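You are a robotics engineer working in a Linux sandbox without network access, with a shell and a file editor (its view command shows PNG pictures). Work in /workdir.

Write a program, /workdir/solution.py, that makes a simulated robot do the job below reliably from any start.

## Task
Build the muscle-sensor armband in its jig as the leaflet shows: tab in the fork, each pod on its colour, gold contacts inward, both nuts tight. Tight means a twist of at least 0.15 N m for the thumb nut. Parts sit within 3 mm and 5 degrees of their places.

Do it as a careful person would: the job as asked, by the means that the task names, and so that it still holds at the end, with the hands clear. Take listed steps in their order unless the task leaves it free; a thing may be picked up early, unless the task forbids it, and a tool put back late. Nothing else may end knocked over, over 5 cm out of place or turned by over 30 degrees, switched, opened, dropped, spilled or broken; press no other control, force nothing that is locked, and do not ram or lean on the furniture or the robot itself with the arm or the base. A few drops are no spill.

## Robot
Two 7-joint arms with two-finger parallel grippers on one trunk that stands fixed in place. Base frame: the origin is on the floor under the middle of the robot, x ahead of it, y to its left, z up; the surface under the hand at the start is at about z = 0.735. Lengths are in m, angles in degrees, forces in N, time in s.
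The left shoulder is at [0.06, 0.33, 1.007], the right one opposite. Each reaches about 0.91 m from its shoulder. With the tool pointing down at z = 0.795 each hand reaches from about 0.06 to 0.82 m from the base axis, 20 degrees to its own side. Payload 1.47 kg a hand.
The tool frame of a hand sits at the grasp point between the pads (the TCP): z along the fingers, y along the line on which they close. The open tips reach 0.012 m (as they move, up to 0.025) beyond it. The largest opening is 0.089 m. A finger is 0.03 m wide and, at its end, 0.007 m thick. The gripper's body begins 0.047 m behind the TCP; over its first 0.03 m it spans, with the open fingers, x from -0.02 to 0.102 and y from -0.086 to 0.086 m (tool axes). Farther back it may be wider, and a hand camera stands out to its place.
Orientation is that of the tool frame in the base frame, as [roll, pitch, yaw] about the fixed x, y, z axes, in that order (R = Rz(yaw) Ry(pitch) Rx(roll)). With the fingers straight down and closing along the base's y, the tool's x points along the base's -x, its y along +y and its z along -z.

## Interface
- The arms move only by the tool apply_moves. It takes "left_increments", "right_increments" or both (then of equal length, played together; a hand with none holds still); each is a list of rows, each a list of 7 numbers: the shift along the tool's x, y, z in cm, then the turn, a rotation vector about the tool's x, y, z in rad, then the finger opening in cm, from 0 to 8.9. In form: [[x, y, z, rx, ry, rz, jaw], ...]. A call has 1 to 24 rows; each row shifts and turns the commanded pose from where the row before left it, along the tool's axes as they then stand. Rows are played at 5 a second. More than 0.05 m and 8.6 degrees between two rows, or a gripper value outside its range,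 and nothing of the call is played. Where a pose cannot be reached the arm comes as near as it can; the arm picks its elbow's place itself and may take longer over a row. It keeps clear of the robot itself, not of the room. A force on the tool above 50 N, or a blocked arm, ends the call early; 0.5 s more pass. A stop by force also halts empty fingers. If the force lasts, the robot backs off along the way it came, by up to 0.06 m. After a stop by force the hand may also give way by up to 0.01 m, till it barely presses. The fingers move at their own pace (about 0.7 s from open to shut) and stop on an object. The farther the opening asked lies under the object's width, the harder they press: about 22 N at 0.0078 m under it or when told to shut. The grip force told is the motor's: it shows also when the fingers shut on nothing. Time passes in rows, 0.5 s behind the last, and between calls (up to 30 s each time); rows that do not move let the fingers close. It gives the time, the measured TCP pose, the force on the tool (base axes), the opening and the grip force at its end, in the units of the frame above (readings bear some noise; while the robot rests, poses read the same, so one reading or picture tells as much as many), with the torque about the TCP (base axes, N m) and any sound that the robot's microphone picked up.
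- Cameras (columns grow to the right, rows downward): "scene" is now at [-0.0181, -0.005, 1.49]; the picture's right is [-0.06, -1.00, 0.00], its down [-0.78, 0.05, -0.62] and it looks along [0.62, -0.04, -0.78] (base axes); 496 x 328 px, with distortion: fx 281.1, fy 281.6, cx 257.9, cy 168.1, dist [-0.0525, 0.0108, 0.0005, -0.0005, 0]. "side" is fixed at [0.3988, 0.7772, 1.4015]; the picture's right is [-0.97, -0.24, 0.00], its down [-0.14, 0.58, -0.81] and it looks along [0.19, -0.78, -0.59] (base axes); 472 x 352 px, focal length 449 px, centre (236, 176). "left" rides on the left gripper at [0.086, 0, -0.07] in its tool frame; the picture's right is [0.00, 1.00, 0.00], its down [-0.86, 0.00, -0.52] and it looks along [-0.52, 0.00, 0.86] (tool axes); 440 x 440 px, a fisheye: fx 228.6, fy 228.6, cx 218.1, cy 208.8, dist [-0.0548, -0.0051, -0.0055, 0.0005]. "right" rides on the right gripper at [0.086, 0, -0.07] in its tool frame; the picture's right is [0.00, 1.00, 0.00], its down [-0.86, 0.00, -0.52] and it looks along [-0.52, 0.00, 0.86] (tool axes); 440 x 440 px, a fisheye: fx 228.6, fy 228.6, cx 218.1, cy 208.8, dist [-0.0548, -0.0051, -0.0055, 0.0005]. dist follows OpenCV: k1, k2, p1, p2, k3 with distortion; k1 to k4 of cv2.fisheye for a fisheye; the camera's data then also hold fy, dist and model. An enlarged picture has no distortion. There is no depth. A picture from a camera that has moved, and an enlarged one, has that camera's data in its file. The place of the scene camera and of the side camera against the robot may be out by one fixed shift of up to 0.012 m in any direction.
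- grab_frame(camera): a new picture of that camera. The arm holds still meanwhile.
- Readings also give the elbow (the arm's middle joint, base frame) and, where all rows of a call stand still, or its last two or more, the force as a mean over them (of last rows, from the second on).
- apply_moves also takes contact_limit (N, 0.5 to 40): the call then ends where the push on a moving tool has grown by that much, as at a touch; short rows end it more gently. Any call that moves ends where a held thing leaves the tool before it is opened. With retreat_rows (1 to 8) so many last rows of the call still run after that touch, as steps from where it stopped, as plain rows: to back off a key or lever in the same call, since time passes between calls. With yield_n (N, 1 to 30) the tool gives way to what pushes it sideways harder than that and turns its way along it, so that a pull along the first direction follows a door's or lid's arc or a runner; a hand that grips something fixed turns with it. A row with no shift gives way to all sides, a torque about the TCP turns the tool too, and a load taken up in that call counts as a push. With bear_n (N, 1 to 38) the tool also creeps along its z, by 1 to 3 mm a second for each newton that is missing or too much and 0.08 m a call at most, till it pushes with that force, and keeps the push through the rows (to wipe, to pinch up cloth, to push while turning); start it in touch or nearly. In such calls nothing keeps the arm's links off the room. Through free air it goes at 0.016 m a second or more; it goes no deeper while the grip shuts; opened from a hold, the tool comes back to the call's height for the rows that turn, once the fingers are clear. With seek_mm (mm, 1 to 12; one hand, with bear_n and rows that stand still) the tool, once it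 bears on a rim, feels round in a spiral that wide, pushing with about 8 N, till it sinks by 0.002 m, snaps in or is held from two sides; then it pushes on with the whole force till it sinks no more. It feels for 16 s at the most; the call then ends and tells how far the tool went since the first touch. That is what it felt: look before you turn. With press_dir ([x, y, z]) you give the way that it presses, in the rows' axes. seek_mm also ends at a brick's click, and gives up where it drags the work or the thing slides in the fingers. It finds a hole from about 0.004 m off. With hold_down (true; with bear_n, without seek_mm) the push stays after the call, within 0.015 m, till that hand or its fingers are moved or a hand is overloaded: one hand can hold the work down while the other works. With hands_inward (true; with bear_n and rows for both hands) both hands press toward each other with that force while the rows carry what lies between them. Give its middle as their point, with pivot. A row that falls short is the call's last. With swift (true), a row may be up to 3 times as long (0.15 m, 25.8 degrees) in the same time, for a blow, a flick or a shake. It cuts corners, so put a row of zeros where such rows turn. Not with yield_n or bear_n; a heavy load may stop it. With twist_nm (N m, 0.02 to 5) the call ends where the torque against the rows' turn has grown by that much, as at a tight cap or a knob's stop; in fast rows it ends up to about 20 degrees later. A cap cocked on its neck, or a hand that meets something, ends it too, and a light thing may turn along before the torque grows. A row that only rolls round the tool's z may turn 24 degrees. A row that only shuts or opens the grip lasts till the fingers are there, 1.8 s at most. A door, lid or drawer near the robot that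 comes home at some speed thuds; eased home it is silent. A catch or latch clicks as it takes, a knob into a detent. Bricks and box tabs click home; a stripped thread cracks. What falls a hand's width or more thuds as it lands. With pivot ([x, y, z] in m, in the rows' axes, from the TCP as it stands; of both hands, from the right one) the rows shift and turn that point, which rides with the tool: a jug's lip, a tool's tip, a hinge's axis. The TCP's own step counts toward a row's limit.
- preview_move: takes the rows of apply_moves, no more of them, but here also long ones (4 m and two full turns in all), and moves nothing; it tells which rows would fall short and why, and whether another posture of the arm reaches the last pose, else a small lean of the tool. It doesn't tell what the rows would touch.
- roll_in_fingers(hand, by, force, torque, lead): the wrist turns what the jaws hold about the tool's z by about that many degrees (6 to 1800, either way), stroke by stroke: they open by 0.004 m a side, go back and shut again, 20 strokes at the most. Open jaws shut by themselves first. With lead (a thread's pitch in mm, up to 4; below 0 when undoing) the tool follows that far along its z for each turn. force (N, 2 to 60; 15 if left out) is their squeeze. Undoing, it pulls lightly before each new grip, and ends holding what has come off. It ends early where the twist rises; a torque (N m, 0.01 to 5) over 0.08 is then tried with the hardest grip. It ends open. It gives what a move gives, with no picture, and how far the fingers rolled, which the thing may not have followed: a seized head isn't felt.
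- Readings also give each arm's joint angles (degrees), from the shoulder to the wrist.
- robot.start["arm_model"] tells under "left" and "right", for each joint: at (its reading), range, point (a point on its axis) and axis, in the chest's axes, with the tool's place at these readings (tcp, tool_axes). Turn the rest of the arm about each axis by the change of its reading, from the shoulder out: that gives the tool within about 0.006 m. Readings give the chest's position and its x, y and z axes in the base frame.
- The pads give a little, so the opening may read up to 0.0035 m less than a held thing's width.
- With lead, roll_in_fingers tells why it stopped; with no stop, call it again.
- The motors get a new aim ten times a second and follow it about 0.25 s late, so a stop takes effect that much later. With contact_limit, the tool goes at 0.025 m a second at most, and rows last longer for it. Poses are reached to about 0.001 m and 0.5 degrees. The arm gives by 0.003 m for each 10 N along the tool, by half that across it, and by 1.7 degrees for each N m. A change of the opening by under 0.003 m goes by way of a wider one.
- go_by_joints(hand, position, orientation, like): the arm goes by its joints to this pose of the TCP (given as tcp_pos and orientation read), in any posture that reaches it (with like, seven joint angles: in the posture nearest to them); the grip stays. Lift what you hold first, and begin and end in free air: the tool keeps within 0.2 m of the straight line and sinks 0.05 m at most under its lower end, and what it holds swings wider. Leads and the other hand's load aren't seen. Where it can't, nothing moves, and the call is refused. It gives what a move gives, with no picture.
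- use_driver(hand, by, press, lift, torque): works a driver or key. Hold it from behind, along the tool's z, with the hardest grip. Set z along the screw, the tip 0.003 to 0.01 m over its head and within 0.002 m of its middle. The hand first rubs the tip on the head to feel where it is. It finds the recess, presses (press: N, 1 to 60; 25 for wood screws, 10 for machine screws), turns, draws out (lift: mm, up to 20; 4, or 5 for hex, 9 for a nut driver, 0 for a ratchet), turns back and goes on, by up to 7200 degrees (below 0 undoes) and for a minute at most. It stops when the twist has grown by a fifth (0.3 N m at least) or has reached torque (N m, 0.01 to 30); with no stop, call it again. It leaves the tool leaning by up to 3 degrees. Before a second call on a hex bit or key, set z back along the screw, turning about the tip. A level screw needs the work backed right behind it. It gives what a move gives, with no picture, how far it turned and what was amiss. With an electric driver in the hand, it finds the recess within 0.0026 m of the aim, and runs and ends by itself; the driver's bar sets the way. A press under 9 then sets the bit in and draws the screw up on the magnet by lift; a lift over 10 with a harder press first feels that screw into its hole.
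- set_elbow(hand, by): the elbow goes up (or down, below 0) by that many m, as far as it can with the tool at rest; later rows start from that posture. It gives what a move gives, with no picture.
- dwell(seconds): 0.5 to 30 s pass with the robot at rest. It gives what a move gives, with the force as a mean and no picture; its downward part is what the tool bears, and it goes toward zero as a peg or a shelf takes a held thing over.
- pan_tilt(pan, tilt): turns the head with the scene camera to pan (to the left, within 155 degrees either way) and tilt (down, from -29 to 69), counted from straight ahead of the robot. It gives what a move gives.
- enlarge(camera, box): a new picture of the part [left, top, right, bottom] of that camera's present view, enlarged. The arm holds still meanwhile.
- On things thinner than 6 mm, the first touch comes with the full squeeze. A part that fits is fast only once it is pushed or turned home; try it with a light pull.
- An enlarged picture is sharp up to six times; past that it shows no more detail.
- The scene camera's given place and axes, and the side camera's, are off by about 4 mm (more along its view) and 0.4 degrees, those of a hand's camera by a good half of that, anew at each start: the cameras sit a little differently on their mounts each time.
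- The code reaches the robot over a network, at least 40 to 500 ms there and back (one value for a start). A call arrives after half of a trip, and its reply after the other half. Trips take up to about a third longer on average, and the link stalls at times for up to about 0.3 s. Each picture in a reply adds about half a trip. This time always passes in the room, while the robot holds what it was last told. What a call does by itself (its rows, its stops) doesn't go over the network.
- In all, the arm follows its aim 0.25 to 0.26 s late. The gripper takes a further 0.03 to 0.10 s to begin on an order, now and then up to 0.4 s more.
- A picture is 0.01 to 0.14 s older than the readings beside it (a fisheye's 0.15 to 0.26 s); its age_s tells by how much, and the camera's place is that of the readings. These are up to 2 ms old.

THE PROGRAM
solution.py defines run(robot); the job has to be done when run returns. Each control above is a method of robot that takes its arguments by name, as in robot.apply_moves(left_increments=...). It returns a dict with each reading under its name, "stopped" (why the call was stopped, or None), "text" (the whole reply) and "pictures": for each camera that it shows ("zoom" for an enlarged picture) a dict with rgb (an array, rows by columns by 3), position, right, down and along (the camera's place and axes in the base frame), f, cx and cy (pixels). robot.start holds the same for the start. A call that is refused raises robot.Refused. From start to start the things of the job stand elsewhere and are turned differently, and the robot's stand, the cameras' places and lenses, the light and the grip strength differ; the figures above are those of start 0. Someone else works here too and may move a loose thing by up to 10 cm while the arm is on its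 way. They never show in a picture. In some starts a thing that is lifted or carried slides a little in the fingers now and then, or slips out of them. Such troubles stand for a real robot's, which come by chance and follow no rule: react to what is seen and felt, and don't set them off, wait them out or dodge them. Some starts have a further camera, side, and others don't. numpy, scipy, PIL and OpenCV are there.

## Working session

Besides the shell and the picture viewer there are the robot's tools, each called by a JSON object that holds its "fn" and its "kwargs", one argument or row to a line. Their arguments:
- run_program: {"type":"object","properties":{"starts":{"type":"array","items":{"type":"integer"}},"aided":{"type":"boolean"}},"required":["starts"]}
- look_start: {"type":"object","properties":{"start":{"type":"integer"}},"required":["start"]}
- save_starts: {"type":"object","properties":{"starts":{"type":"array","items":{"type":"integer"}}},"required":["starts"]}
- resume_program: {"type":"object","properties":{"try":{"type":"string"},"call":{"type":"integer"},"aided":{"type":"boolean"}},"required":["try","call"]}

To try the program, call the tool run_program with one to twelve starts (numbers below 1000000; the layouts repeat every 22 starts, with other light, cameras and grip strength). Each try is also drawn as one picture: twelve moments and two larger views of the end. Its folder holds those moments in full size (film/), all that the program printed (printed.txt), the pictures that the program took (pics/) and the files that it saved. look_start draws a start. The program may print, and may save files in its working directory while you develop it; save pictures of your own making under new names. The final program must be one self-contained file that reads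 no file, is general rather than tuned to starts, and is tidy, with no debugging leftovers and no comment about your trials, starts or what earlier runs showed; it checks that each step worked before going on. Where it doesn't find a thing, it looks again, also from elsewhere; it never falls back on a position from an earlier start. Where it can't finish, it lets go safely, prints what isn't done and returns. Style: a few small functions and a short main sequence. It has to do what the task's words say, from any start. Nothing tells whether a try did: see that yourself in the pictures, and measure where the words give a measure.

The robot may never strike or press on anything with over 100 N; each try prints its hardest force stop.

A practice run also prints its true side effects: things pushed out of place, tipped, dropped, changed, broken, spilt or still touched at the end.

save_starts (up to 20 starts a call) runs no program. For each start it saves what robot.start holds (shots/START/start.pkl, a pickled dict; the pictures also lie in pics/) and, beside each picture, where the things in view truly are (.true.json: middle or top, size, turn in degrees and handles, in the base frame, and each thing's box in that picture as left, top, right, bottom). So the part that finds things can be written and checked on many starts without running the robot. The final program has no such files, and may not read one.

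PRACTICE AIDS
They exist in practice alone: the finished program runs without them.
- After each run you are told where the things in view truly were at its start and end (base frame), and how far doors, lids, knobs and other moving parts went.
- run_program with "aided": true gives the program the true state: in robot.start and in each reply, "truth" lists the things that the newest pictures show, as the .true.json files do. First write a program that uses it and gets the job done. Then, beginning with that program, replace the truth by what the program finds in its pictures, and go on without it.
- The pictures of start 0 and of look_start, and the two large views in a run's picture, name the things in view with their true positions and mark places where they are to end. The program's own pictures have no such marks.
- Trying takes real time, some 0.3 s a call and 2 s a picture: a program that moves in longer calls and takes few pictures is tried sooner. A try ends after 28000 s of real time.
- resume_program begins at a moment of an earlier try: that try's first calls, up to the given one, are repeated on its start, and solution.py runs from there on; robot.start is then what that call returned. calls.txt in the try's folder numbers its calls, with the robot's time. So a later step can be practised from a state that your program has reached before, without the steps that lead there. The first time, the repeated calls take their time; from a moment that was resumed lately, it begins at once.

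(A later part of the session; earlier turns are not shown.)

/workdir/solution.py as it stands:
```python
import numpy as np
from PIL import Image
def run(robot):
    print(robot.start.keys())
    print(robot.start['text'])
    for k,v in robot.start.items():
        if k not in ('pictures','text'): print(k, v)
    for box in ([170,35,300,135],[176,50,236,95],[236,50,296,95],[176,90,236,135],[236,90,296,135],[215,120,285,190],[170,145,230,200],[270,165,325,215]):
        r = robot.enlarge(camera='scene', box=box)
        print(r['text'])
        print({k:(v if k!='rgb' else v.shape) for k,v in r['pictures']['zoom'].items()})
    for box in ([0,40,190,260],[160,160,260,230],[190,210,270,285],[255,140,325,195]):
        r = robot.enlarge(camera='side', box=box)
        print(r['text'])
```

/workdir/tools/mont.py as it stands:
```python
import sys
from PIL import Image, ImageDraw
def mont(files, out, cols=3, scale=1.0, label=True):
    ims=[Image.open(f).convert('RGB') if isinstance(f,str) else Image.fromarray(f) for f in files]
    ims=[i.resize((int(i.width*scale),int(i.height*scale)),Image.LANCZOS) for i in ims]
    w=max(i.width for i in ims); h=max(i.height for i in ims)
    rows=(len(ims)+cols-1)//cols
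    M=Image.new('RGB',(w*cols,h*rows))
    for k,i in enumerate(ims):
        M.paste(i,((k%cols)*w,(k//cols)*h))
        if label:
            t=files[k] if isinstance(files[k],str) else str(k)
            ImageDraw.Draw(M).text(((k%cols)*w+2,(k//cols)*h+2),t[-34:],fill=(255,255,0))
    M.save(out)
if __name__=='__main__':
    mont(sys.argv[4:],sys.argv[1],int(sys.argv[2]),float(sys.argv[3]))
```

View /workdir/v/a.png

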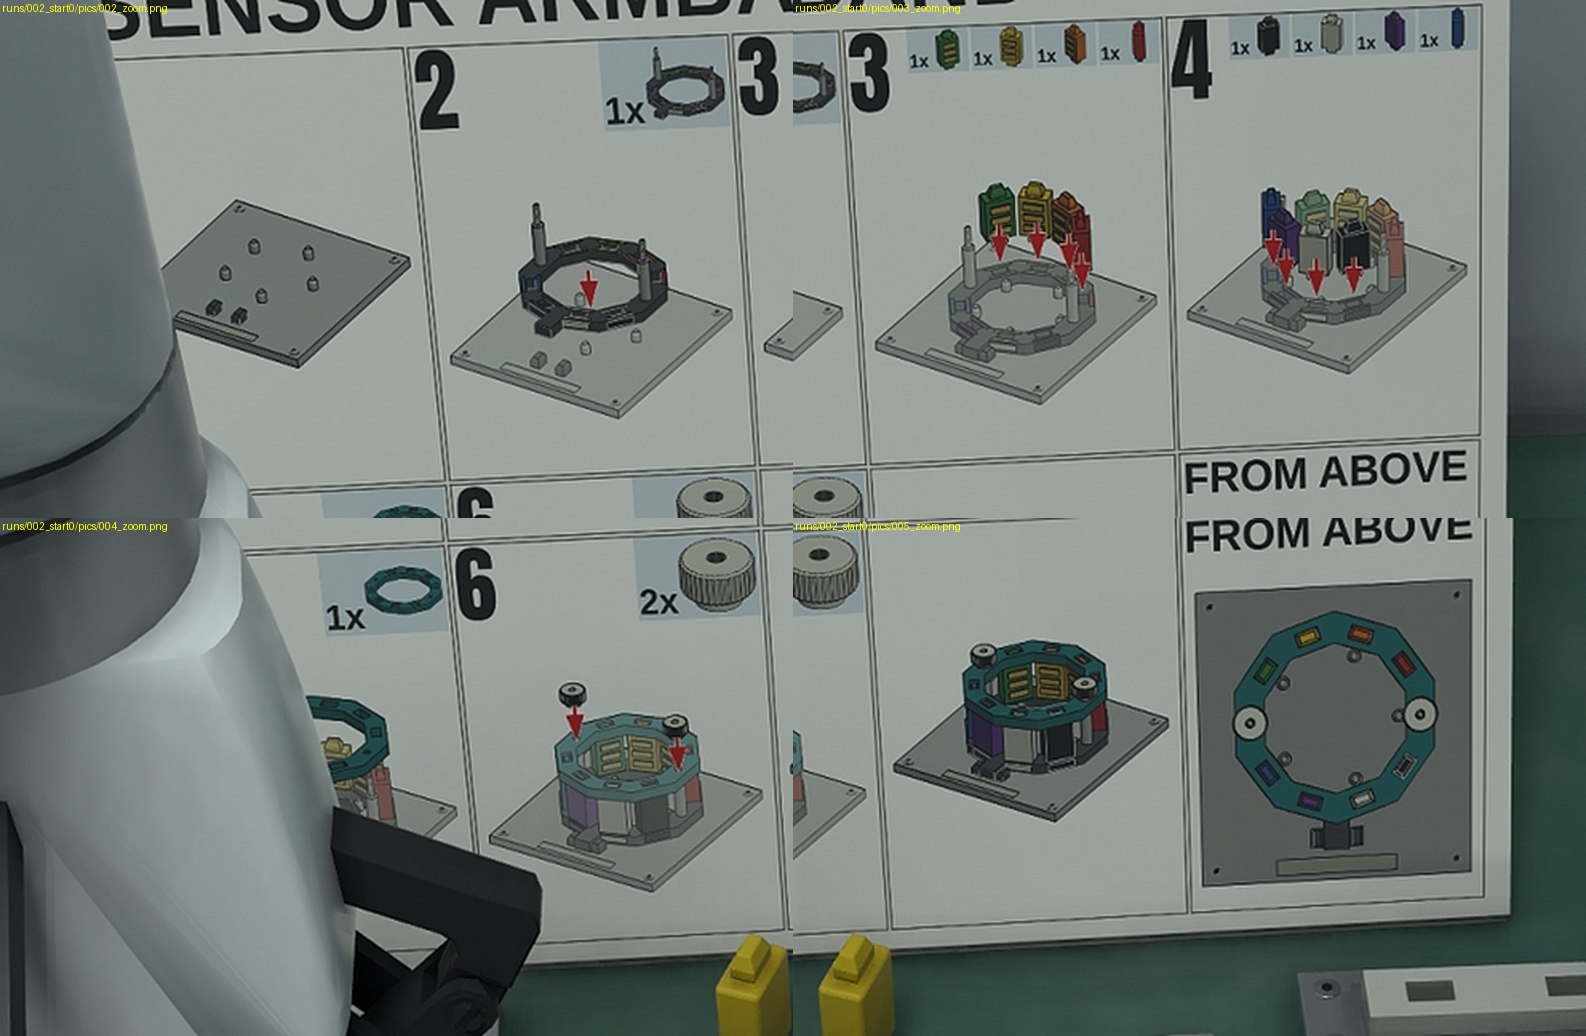

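View /workdir/v/b.png

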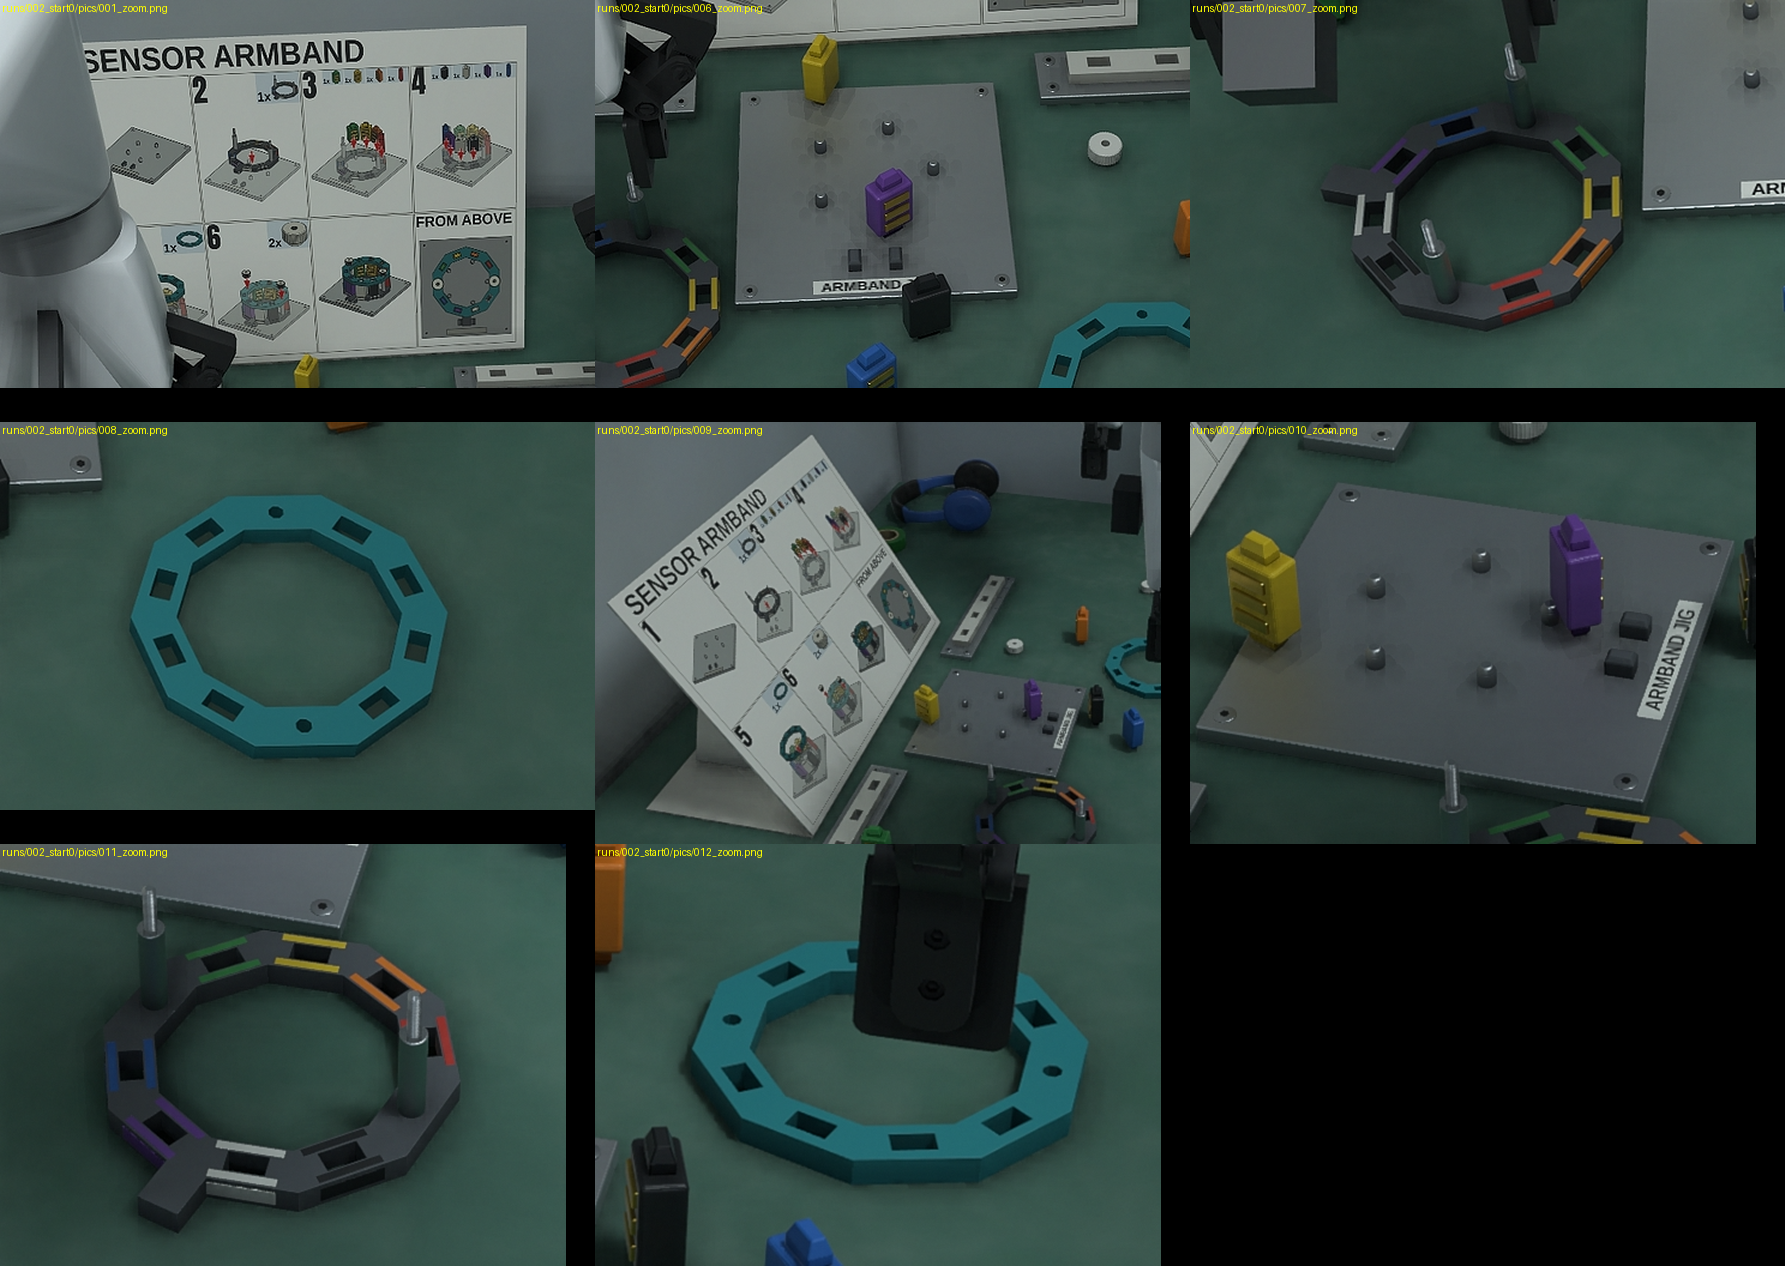

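View /workdir/runs/002_start0/film.png

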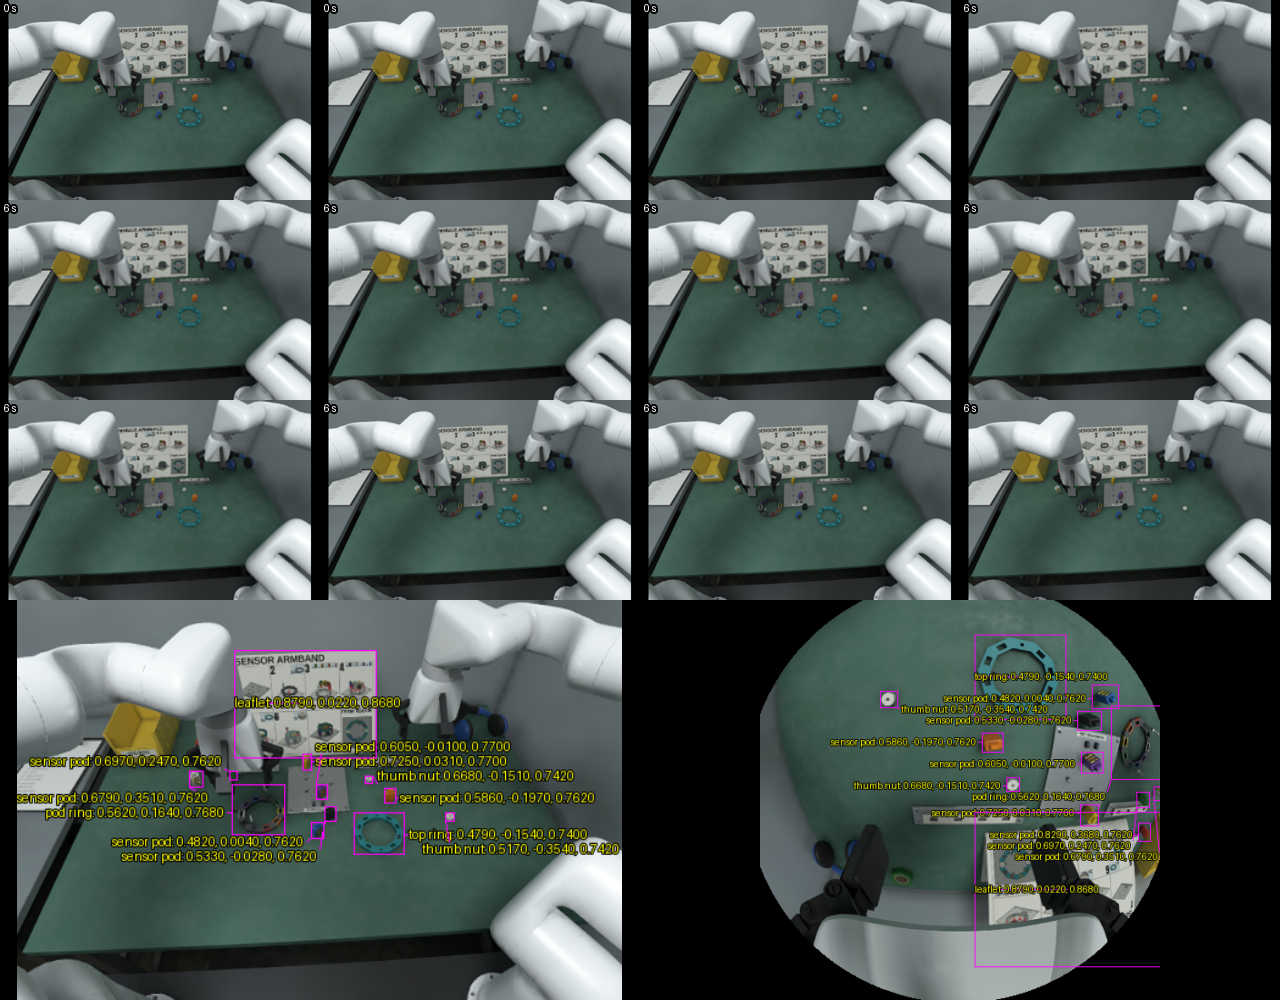

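```bash
cd /workdir; cat > tools/l.py <<'EOF'
import pickle,json,sys,numpy as np
sys.path.insert(0,'tools')
from mont import mont
ims=[]
for s in range(11):
    d=pickle.load(open(f'shots/{s}/start.pkl','rb'))
    ims.append(d['pictures']['scene']['rgb'])
    print('start',s,list(d['pictures']), d['left_tcp_pos'],d['left_orientation'],d['right_tcp_pos'],d['right_orientation'],d['chest position'],d['head pan, tilt'], d['pictures']['scene']['position'], d['pictures']['scene']['f'],d['pictures']['left']['f'],d['pictures']['scene']['rgb'].shape)
    th={}
    for c in d['pictures']:
        for t in json.load(open(f'shots/{s}/pics/000_{c}.true.json'))['things']:
            th[(t['name'],tuple(t['centre']))]=t
    for k,t in th.items(): print('   ',t['name'],t['centre'],t['yaw'],t['tilt'],t['size'],t['foot_top_z'])
mont(ims,'v/a.png',3,1.3)
EOF
python3 tools/l.py
```

```text
start 0 ['scene', 'right', 'left', 'side'] [0.4397, 0.1443, 1.0033] [180.0, 0.0, -180.0] [0.577, -0.2466, 0.9863] [-180.0, 0.0, -180.0] [-0.0001, 0.0001, 1.0071] [-3.4, 51.4] [-0.0181 -0.005   1.49  ] 281.1 228.6 (328, 496, 3)
    pod ring [0.562, 0.164, 0.768] 164.0 0 [0.124, 0.146, 0.065] [0.735, 0.8]
    top ring [0.479, -0.154, 0.74] -2.0 0 [0.124, 0.13, 0.01] [0.735, 0.745]
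    sensor pod [0.829, 0.368, 0.762] 0.0 0 [0.026, 0.017, 0.054] [0.735, 0.789]
    sensor pod [0.586, -0.197, 0.762] -79.0 0 [0.026, 0.017, 0.054] [0.735, 0.789]
    sensor pod [0.725, 0.031, 0.77] -23.0 0 [0.026, 0.017, 0.054] [0.743, 0.797]
    sensor pod [0.697, 0.247, 0.762] 6.0 0 [0.026, 0.017, 0.054] [0.735, 0.789]
    sensor pod [0.482, 0.004, 0.762] 127.0 0 [0.026, 0.017, 0.054] [0.735, 0.789]
    sensor pod [0.605, -0.01, 0.77] 122.0 0 [0.026, 0.017, 0.054] [0.743, 0.797]
    sensor pod [0.679, 0.351, 0.762] 114.0 0 [0.026, 0.017, 0.054] [0.735, 0.789]
    sensor pod [0.533, -0.028, 0.762] -73.0 0 [0.026, 0.017, 0.054] [0.735, 0.789]
    thumb nut [0.668, -0.151, 0.742] -87.0 0 [0.022, 0.021, 0.014] [0.735, 0.749]
    thumb nut [0.517, -0.354, 0.742] 28.0 0 [0.022, 0.021, 0.014] [0.735, 0.749]
    leaflet [0.879, 0.022, 0.868] -88.0 0 [0.42, 0.193, 0.265] [0.735, 1.0]
start 1 ['scene', 'right', 'left', 'side'] [0.4632, 0.2873, 1.0261] [-180.0, 0.0, -179.9] [0.4394, -0.1458, 1.0631] [-180.0, 0.1, -180.0] [-0.0, 0.0, 1.007] [5.5, 51.8] [-0.019   0.0079  1.4893] 241.6 228.6 (328, 496, 3)
    pod ring [0.66, 0.335, 0.768] 59.0 0 [0.124, 0.146, 0.065] [0.735, 0.8]
    top ring [0.723, -0.279, 0.74] 141.0 0 [0.124, 0.13, 0.01] [0.735, 0.745]
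    sensor pod [0.717, -0.054, 0.762] -149.0 0 [0.026, 0.017, 0.054] [0.735, 0.789]
    sensor pod [0.419, -0.125, 0.762] 43.0 0 [0.026, 0.017, 0.054] [0.735, 0.789]
    sensor pod [0.641, 0.156, 0.77] -2.0 0 [0.026, 0.017, 0.054] [0.743, 0.797]
    sensor pod [0.804, 0.021, 0.762] -35.0 0 [0.026, 0.017, 0.054] [0.735, 0.789]
    sensor pod [0.526, 0.009, 0.762] 75.0 0 [0.026, 0.017, 0.054] [0.735, 0.789]
    sensor pod [0.688, 0.054, 0.77] -116.0 0 [0.026, 0.017, 0.054] [0.743, 0.797]
    sensor pod [0.571, 0.142, 0.762] 102.0 0 [0.026, 0.017, 0.054] [0.735, 0.789]
    sensor pod [0.544, -0.103, 0.762] 57.0 0 [0.026, 0.017, 0.054] [0.735, 0.789]
    thumb nut [0.517, 0.056, 0.742] -177.0 0 [0.022, 0.021, 0.014] [0.735, 0.749]
    thumb nut [0.574, 0.054, 0.742] 59.0 0 [0.022, 0.021, 0.014] [0.735, 0.749]
start 2 ['scene', 'right', 'left', 'side'] [0.2828, 0.6629, 1.0585] [-180.0, 0.0, -180.0] [0.3904, -0.0322, 1.0553] [180.0, 0.0, 180.0] [-0.0, -0.0001, 1.007] [16.8, 52.7] [-0.0231  0.0238  1.488 ] 221.7 228.6 (328, 496, 3)
    pod ring [0.595, 0.452, 0.768] -37.0 0 [0.124, 0.146, 0.065] [0.735, 0.8]
    top ring [0.461, 0.123, 0.74] -136.0 0 [0.124, 0.13, 0.01] [0.735, 0.745]
    sensor pod [0.626, 0.321, 0.762] 153.0 0 [0.026, 0.017, 0.054] [0.735, 0.789]
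    sensor pod [0.653, -0.074, 0.762] -141.0 0 [0.026, 0.017, 0.054] [0.735, 0.789]
    sensor pod [0.821, -0.044, 0.762] 138.0 0 [0.026, 0.017, 0.054] [0.735, 0.789]
    sensor pod [0.626, 0.177, 0.77] 80.0 0 [0.026, 0.017, 0.054] [0.743, 0.797]
    sensor pod [0.476, -0.022, 0.762] -2.0 0 [0.026, 0.017, 0.054] [0.735, 0.789]
    sensor pod [0.889, 0.475, 0.762] 151.0 0 [0.026, 0.017, 0.054] [0.735, 0.789]
    sensor pod [0.762, 0.546, 0.762] 41.0 0 [0.026, 0.017, 0.054] [0.735, 0.789]
    sensor pod [0.704, 0.164, 0.77] -141.0 0 [0.026, 0.017, 0.054] [0.743, 0.797]
    thumb nut [0.474, -0.082, 0.742] 157.0 0 [0.022, 0.021, 0.014] [0.735, 0.749]
    thumb nut [0.665, -0.185, 0.742] 132.0 0 [0.022, 0.021, 0.014] [0.735, 0.749]
start 3 ['scene', 'right', 'left', 'side'] [0.4069, 0.2206, 1.0668] [-180.0, 0.0, -179.9] [0.5955, -0.2809, 0.9959] [-180.0, 0.0, -179.9] [-0.0001, 0.0001, 1.0071] [4.1, 50.6] [-0.0174  0.006   1.4911] 279.8 228.6 (328, 496, 3)
    pod ring [0.609, 0.295, 0.768] 0.0 0 [0.124, 0.146, 0.065] [0.735, 0.8]
    top ring [0.496, -0.122, 0.74] -90.0 0 [0.124, 0.13, 0.01] [0.735, 0.745]
    sensor pod [0.774, 0.125, 0.762] 78.0 0 [0.026, 0.017, 0.054] [0.735, 0.789]
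    sensor pod [0.638, -0.3, 0.762] -44.0 0 [0.026, 0.017, 0.054] [0.735, 0.789]
    sensor pod [0.732, 0.069, 0.77] 17.0 0 [0.026, 0.017, 0.054] [0.743, 0.797]
    sensor pod [0.567, 0.484, 0.762] -142.0 0 [0.026, 0.017, 0.054] [0.735, 0.789]
    sensor pod [0.434, -0.006, 0.762] -71.0 0 [0.026, 0.017, 0.054] [0.735, 0.789]
    sensor pod [0.496, 0.3, 0.762] 28.0 0 [0.026, 0.017, 0.054] [0.735, 0.789]
    sensor pod [0.578, 0.033, 0.77] 158.0 0 [0.026, 0.017, 0.054] [0.743, 0.797]
    sensor pod [0.471, 0.043, 0.762] -98.0 0 [0.026, 0.017, 0.054] [0.735, 0.789]
    thumb nut [0.605, -0.061, 0.742] -54.0 0 [0.022, 0.021, 0.014] [0.735, 0.749]
    thumb nut [0.77, -0.248, 0.742] 73.0 0 [0.022, 0.021, 0.014] [0.735, 0.749]
    headphones [0.905, -0.44, 0.772] -80.0 0 [0.165, 0.183, 0.073] [0.735, 0.808]
    insulating tape [0.955, -0.3, 0.744] -90.0 0 [0.062, 0.062, 0.019] [0.735, 0.754]
start 4 ['scene', 'right', 'left', 'side'] [0.4536, 0.0914, 0.9804] [-180.0, 0.0, -179.9] [0.4757, -0.3112, 0.9955] [180.0, 0.0, -180.0] [-0.0, 0.0002, 1.007] [-1.9, 49.0] [-0.0154 -0.0029  1.4936] 226.4 228.6 (328, 496, 3)
    pod ring [0.623, 0.282, 0.768] -69.0 0 [0.124, 0.146, 0.065] [0.735, 0.8]
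    top ring [0.641, -0.061, 0.74] -153.0 0 [0.124, 0.13, 0.01] [0.735, 0.745]
    sensor pod [0.766, 0.001, 0.762] -124.0 0 [0.026, 0.017, 0.054] [0.735, 0.789]
    sensor pod [0.632, -0.291, 0.762] -75.0 0 [0.026, 0.017, 0.054] [0.735, 0.789]
    sensor pod [0.561, 0.069, 0.77] -147.0 0 [0.026, 0.017, 0.054] [0.743, 0.797]
    sensor pod [0.704, 0.494, 0.762] -147.0 0 [0.026, 0.017, 0.054] [0.735, 0.789]
    sensor pod [0.472, -0.255, 0.762] 42.0 0 [0.026, 0.017, 0.054] [0.735, 0.789]
    sensor pod [0.5, 0.203, 0.762] -113.0 0 [0.026, 0.017, 0.054] [0.735, 0.789]
    sensor pod [0.691, 0.103, 0.77] 126.0 0 [0.026, 0.017, 0.054] [0.743, 0.797]
    sensor pod [0.606, -0.353, 0.762] -37.0 0 [0.026, 0.017, 0.054] [0.735, 0.789]
    thumb nut [0.813, -0.261, 0.742] 151.0 0 [0.022, 0.021, 0.014] [0.735, 0.749]
    thumb nut [0.474, -0.123, 0.742] 140.0 0 [0.022, 0.021, 0.014] [0.735, 0.749]
start 5 ['scene', 'right', 'left', 'side'] [0.3869, 0.2543, 1.0859] [-180.0, 0.0, -180.0] [0.4395, -0.1453, 1.0019] [-180.0, 0.0, 180.0] [0.0001, -0.0001, 1.0069] [7.4, 53.2] [-0.0208  0.0106  1.4874] 211.4 228.6 (328, 496, 3)
    pod ring [0.598, 0.265, 0.768] 82.0 0 [0.124, 0.146, 0.065] [0.735, 0.8]
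    top ring [0.636, -0.26, 0.74] -169.0 0 [0.124, 0.13, 0.01] [0.735, 0.745]
    sensor pod [0.56, 0.149, 0.77] -178.0 0 [0.026, 0.017, 0.054] [0.743, 0.797]
    sensor pod [0.441, -0.27, 0.762] 45.0 0 [0.026, 0.017, 0.054] [0.735, 0.789]
    sensor pod [0.524, -0.122, 0.762] -105.0 0 [0.026, 0.017, 0.054] [0.735, 0.789]
    sensor pod [0.812, 0.382, 0.762] 172.0 0 [0.026, 0.017, 0.054] [0.735, 0.789]
    sensor pod [0.701, 0.152, 0.77] 143.0 0 [0.026, 0.017, 0.054] [0.743, 0.797]
    sensor pod [0.576, -0.014, 0.762] 36.0 0 [0.026, 0.017, 0.054] [0.735, 0.789]
    sensor pod [0.744, 0.202, 0.762] 167.0 0 [0.026, 0.017, 0.054] [0.735, 0.789]
    sensor pod [0.706, 0.049, 0.751] 103.0 90 [0.026, 0.017, 0.054] [0.743, 0.76]
    thumb nut [0.505, 0.088, 0.742] 123.0 0 [0.022, 0.021, 0.014] [0.735, 0.749]
    thumb nut [0.667, -0.148, 0.742] 77.0 0 [0.022, 0.021, 0.014] [0.735, 0.749]
start 6 ['scene', 'right', 'left', 'side'] [0.4441, 0.1298, 1.0262] [180.0, 0.0, -180.0] [0.4229, -0.1883, 1.0114] [-180.0, 0.0, -179.9] [0.0, -0.0001, 1.0071] [2.7, 50.1] [-0.0166  0.0039  1.4919] 210.1 228.6 (328, 496, 3)
    pod ring [0.616, 0.281, 0.768] 129.0 0 [0.124, 0.146, 0.065] [0.735, 0.8]
    top ring [0.638, -0.07, 0.74] -96.0 0 [0.124, 0.13, 0.01] [0.735, 0.745]
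    sensor pod [0.615, 0.117, 0.77] -52.0 0 [0.026, 0.017, 0.054] [0.743, 0.797]
    sensor pod [0.797, -0.201, 0.743] 118.0 90 [0.026, 0.017, 0.054] [0.735, 0.752]
    sensor pod [0.767, 0.073, 0.762] -80.0 0 [0.026, 0.017, 0.054] [0.735, 0.789]
    sensor pod [0.83, 0.333, 0.762] -159.0 0 [0.026, 0.017, 0.054] [0.735, 0.789]
    sensor pod [0.694, 0.029, 0.77] -132.0 0 [0.026, 0.017, 0.054] [0.743, 0.797]
    sensor pod [0.822, 0.456, 0.762] -173.0 0 [0.026, 0.017, 0.054] [0.735, 0.789]
    sensor pod [0.727, 0.151, 0.77] 129.0 0 [0.026, 0.017, 0.054] [0.743, 0.797]
    sensor pod [0.755, -0.279, 0.762] -144.0 0 [0.026, 0.017, 0.054] [0.735, 0.789]
    thumb nut [0.571, -0.236, 0.742] -15.0 0 [0.022, 0.021, 0.014] [0.735, 0.749]
    thumb nut [0.43, -0.231, 0.742] 65.0 0 [0.022, 0.021, 0.014] [0.735, 0.749]
start 7 ['scene', 'right', 'left', 'side'] [0.426, 0.181, 1.0704] [180.0, 0.0, -180.0] [0.4241, -0.1856, 1.0478] [180.0, 0.1, 180.0] [-0.0, 0.0001, 1.0069] [2.4, 51.6] [-0.0183  0.0035  1.4897] 251.3 228.6 (328, 496, 3)
    pod ring [0.527, 0.248, 0.768] -129.0 0 [0.124, 0.146, 0.065] [0.735, 0.8]
    top ring [0.47, -0.148, 0.74] -130.0 0 [0.124, 0.13, 0.01] [0.735, 0.745]
    sensor pod [0.665, 0.245, 0.762] -26.0 0 [0.026, 0.017, 0.054] [0.735, 0.789]
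    sensor pod [0.667, -0.326, 0.762] -81.0 0 [0.026, 0.017, 0.054] [0.735, 0.789]
    sensor pod [0.613, 0.029, 0.77] 8.0 0 [0.026, 0.017, 0.054] [0.743, 0.797]
    sensor pod [0.707, -0.018, 0.77] -172.0 0 [0.026, 0.017, 0.054] [0.743, 0.797]
    sensor pod [0.422, -0.175, 0.772] 176.0 0 [0.026, 0.017, 0.054] [0.745, 0.799]
    sensor pod [0.765, 0.041, 0.762] 71.0 0 [0.026, 0.017, 0.054] [0.735, 0.789]
    sensor pod [0.651, -0.009, 0.77] -167.0 0 [0.026, 0.017, 0.054] [0.743, 0.797]
    sensor pod [0.593, -0.025, 0.77] 9.0 0 [0.026, 0.017, 0.054] [0.743, 0.797]
    thumb nut [0.615, -0.301, 0.742] -176.0 0 [0.022, 0.021, 0.014] [0.735, 0.749]
    thumb nut [0.664, -0.154, 0.742] -162.0 0 [0.022, 0.021, 0.014] [0.735, 0.749]
start 8 ['scene', 'right', 'left', 'side'] [0.5792, 0.3231, 0.9894] [-180.0, 0.0, -179.9] [0.3676, -0.1349, 1.0857] [180.0, 0.0, 180.0] [0.0, -0.0, 1.0069] [3.8, 49.2] [-0.0158  0.0057  1.4932] 221.2 228.6 (328, 496, 3)
    pod ring [0.572, 0.283, 0.768] 2.0 0 [0.124, 0.146, 0.065] [0.735, 0.8]
    top ring [0.595, -0.127, 0.74] -95.0 0 [0.124, 0.13, 0.01] [0.735, 0.745]
    sensor pod [0.577, -0.025, 0.762] -60.0 0 [0.026, 0.017, 0.054] [0.735, 0.789]
    sensor pod [0.65, -0.021, 0.762] 169.0 0 [0.026, 0.017, 0.054] [0.735, 0.789]
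    sensor pod [0.755, 0.082, 0.762] -23.0 0 [0.026, 0.017, 0.054] [0.735, 0.789]
    sensor pod [0.56, 0.132, 0.77] -126.0 0 [0.026, 0.017, 0.054] [0.743, 0.797]
    sensor pod [0.473, -0.139, 0.762] 22.0 0 [0.026, 0.017, 0.054] [0.735, 0.789]
    sensor pod [0.761, 0.185, 0.762] -114.0 0 [0.026, 0.017, 0.054] [0.735, 0.789]
    sensor pod [0.594, 0.067, 0.77] 138.0 0 [0.026, 0.017, 0.054] [0.743, 0.797]
    sensor pod [0.687, 0.077, 0.77] -35.0 0 [0.026, 0.017, 0.054] [0.743, 0.797]
    thumb nut [0.824, -0.275, 0.742] -88.0 0 [0.022, 0.021, 0.014] [0.735, 0.749]
    thumb nut [0.726, -0.287, 0.742] 13.0 0 [0.022, 0.021, 0.014] [0.735, 0.749]
    leaflet [0.894, 0.046, 0.868] -92.0 0 [0.42, 0.193, 0.265] [0.735, 1.0]
start 9 ['scene', 'right', 'left', 'side'] [0.478, 0.1161, 1.0017] [180.0, 0.0, 180.0] [0.4282, -0.1762, 1.0687] [-180.0, 0.1, -180.0] [0.0002, 0.0002, 1.007] [3.3, 52.4] [-0.0193  0.0047  1.4885] 240.5 228.6 (328, 496, 3)
    pod ring [0.618, 0.226, 0.768] -79.0 0 [0.124, 0.146, 0.065] [0.735, 0.8]
    top ring [0.637, -0.202, 0.74] -99.0 0 [0.124, 0.13, 0.01] [0.735, 0.745]
    sensor pod [0.693, -0.045, 0.77] 63.0 0 [0.026, 0.017, 0.054] [0.743, 0.797]
    sensor pod [0.676, -0.229, 0.772] 62.0 0 [0.026, 0.017, 0.054] [0.745, 0.799]
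    sensor pod [0.887, -0.294, 0.762] -152.0 0 [0.026, 0.017, 0.054] [0.735, 0.789]
    sensor pod [0.51, 0.094, 0.762] 146.0 0 [0.026, 0.017, 0.054] [0.735, 0.789]
    sensor pod [0.654, 0.009, 0.77] -68.0 0 [0.026, 0.017, 0.054] [0.743, 0.797]
    sensor pod [0.5, 0.148, 0.762] -21.0 0 [0.026, 0.017, 0.054] [0.735, 0.789]
    sensor pod [0.652, 0.384, 0.762] -45.0 0 [0.026, 0.017, 0.054] [0.735, 0.789]
    sensor pod [0.41, -0.204, 0.762] 169.0 0 [0.026, 0.017, 0.054] [0.735, 0.789]
    thumb nut [0.505, -0.033, 0.742] 57.0 0 [0.022, 0.021, 0.014] [0.735, 0.749]
    thumb nut [0.513, -0.25, 0.742] -143.0 0 [0.022, 0.021, 0.014] [0.735, 0.749]
start 10 ['scene', 'right', 'left', 'side'] [0.4033, 0.2271, 1.086] [-180.0, 0.0, -180.0] [0.3756, -0.1107, 1.0787] [180.0, 0.0, -180.0] [0.0, 0.0001, 1.0069] [7.3, 51.4] [-0.0188  0.0106  1.4899] 251.6 228.6 (328, 496, 3)
    pod ring [0.5, 0.27, 0.768] -90.0 0 [0.124, 0.146, 0.065] [0.735, 0.8]
    top ring [0.53, -0.154, 0.74] 21.0 0 [0.124, 0.13, 0.01] [0.735, 0.745]
    sensor pod [0.588, 0.074, 0.77] -67.0 0 [0.026, 0.017, 0.054] [0.743, 0.797]
    sensor pod [0.484, 0.015, 0.762] -121.0 0 [0.026, 0.017, 0.054] [0.735, 0.789]
    sensor pod [0.626, 0.22, 0.762] 140.0 0 [0.026, 0.017, 0.054] [0.735, 0.789]
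    sensor pod [0.647, 0.287, 0.762] 63.0 0 [0.026, 0.017, 0.054] [0.735, 0.789]
    sensor pod [0.636, -0.291, 0.762] 176.0 0 [0.026, 0.017, 0.054] [0.735, 0.789]
    sensor pod [0.631, 0.473, 0.762] 147.0 0 [0.026, 0.017, 0.054] [0.735, 0.789]
    sensor pod [0.827, 0.422, 0.762] 63.0 0 [0.026, 0.017, 0.054] [0.735, 0.789]
    sensor pod [0.707, 0.177, 0.77] -165.0 0 [0.026, 0.017, 0.054] [0.743, 0.797]
    thumb nut [0.658, -0.046, 0.742] -161.0 0 [0.022, 0.021, 0.014] [0.735, 0.749]
    thumb nut [0.78, -0.151, 0.742] -2.0 0 [0.022, 0.021, 0.014] [0.735, 0.749]
```

View /workdir/v/a.png

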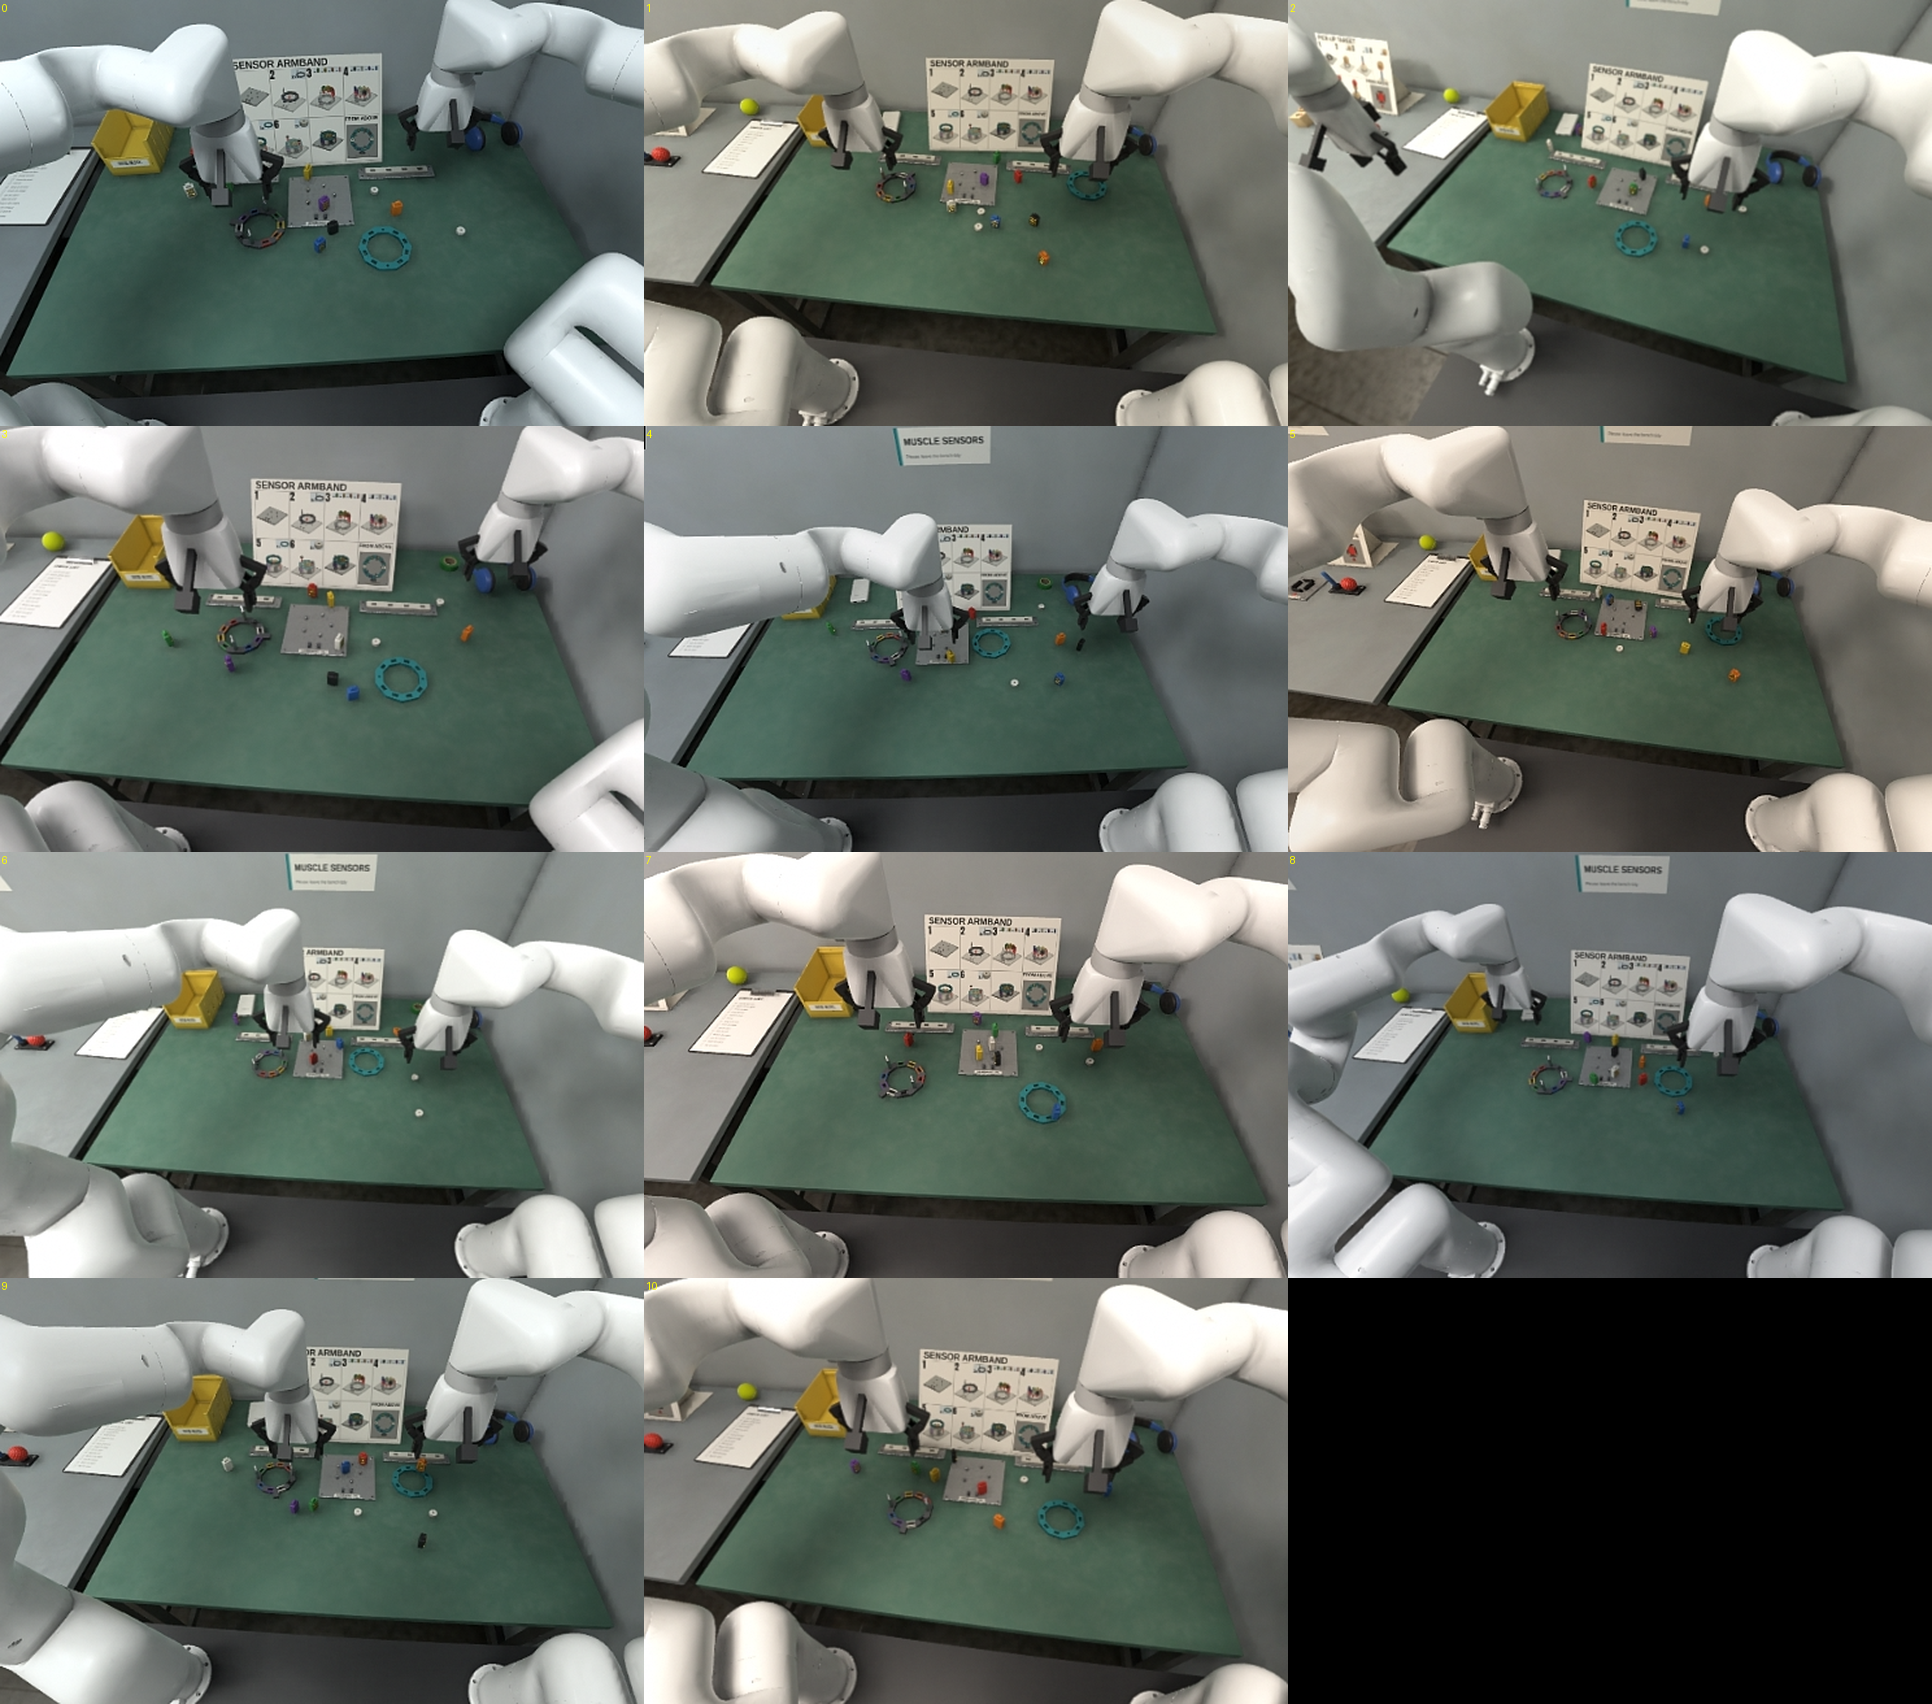

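```bash
cd /workdir; mkdir -p dev; cat > dev/base0.py <<'EOF'
import time, pickle
import numpy as np, cv2
from scipy.spatial.transform import Rotation as Rot

def down(yaw, tilt=0.0):
    """tool x horizontal direction = yaw (deg); tilt about tool y"""
    c, s = np.cos(np.radians(yaw)), np.sin(np.radians(yaw))
    R = np.array([[c, s, 0], [s, -c, 0], [0, 0, -1.0]])
    return R @ Rot.from_euler('y', tilt, degrees=True).as_matrix()

class Bot:
    def __init__(s, robot):
        s.r = robot; s.last = robot.start; s.jaw = {'left': 8.9, 'right': 8.9}; s.log = []
    def pose(s, h):
        return np.array(s.last[h + '_tcp_pos']), Rot.from_euler('xyz', s.last[h + '_orientation'], degrees=True).as_matrix()
    def rows(s, p0, R0, p1, R1, jaw, step=0.04, turn=8.0):
        rv = Rot.from_matrix(R0.T @ R1).as_rotvec()
        n = int(max(1, np.ceil(np.linalg.norm(p1 - p0) / step), np.ceil(np.degrees(np.linalg.norm(rv)) / turn)))
        out = []; R = R0
        for i in range(n):
            out.append([*(R.T @ (p1 - p0) / n * 100), *(rv / n), jaw])
            R = R @ Rot.from_rotvec(rv / n).as_matrix()
        return [[float(x) for x in r] for r in out]
    def move(s, h, p, R=None, jaw=None, step=0.04, **kw):
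        p0, R0 = s.pose(h)
        if R is None: R = R0
        if jaw is not None: s.jaw[h] = jaw
        rows = s.rows(p0, R0, np.array(p, float), R, s.jaw[h], step)
        for i in range(0, len(rows), 24):
            t = time.time()
            s.last = s.r.apply_moves(**{h + '_increments': rows[i:i + 24]}, **kw)
            q, Q = s.pose(h)
            print('move', h, len(rows), 'err mm', np.round((q - p) * 1000, 1), 'deg', np.round(Rot.from_matrix(Q @ R.T).as_rotvec(degrees=True), 2), 'F', s.last[h+'_force'], 'gap', s.last[h+'_finger_gap'], s.last[h+'_grasp_force'], 'q', s.last[h + '_joint angles'], s.last['stopped'], list(s.last['pictures']), 't %.1f' % s.last['time_s'], 'real %.1f' % (time.time() - t))
        return s.last
    def zoom(s, h, X, half, tag=''):
        """enlarged picture of hand camera h round world point X, half size in m"""
        if h in ('left', 'right'):
            p, R = s.pose(h)
            C = p + R @ [0.086, 0, -0.07]
            A = R @ np.array([[0, 1, 0], [-0.8562, 0, -0.5166], [-0.5166, 0, 0.8562]]).T
            c = s.r.start['pictures'][h]
            d = A.T @ (np.array(X) - C)
            th = np.arctan2(np.hypot(d[0], d[1]), d[2])
            k = c['dist']; r = th * (1 + k[0] * th**2 + k[1] * th**4 + k[2] * th**6 + k[3] * th**8)
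            u = np.array([c['cx'], c['cy']]) + c['f'] * r * d[:2] / max(np.hypot(d[0], d[1]), 1e-9)
            w = c['f'] * half / np.linalg.norm(d)
        box = [int(u[0] - w), int(u[1] - w), int(u[0] + w), int(u[1] + w)]
        t = time.time()
        r = s.r.enlarge(camera=h, box=box)
        z = r['pictures']['zoom']
        print('zoom', tag, box, r['text'], {k: v for k, v in z.items() if k != 'rgb'}, z['rgb'].shape, 'real %.1f' % (time.time() - t))
        s.log.append(dict(tag=tag, hand=h, pose=s.pose(h), pic=z, X=X))
        return z
    def save(s, name='log.pkl'):
        pickle.dump(s.log, open(name, 'wb'))
EOF
cat dev/base0.py > solution.py; cat >> solution.py <<'EOF'
def run(robot):
    b = Bot(robot)
    print({k:v for k,v in robot.start['pictures']['left'].items() if k!='rgb'})
    r = b.move('left', [0.58,0.164,0.87], down(180))
    print(r['text'])
    print(r.keys())
    b.zoom('left',[0.562,0.164,0.75],0.09,'ring')
    b.zoom('left',[0.697,0.247,0.762],0.035,'green')
    b.zoom('left',[0.605,-0.01,0.77],0.035,'purple')
    r = robot.grab_frame(camera='left'); print(r['text'], r.keys())
    r = b.move('left', [0.58,0.164,0.87], down(180))
    r = b.move('left', [0.58,0.164,0.87], down(150))
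    r = b.move('left', [0.58,0.164,0.87], down(210))
    print(r['text'])
    r = robot.preview_move(left_increments=[[0,0,0,0,0,3.0,8.9]]); print(r)
    r = robot.preview_move(left_increments=[[0,0,0,0,0,-3.0,8.9]]); print(r)
    r = robot.preview_move(left_increments=[[-30,0,0,0,0,0,8.9]]); print(r)
    b.save()
EOF
```

```text
(no output)
```

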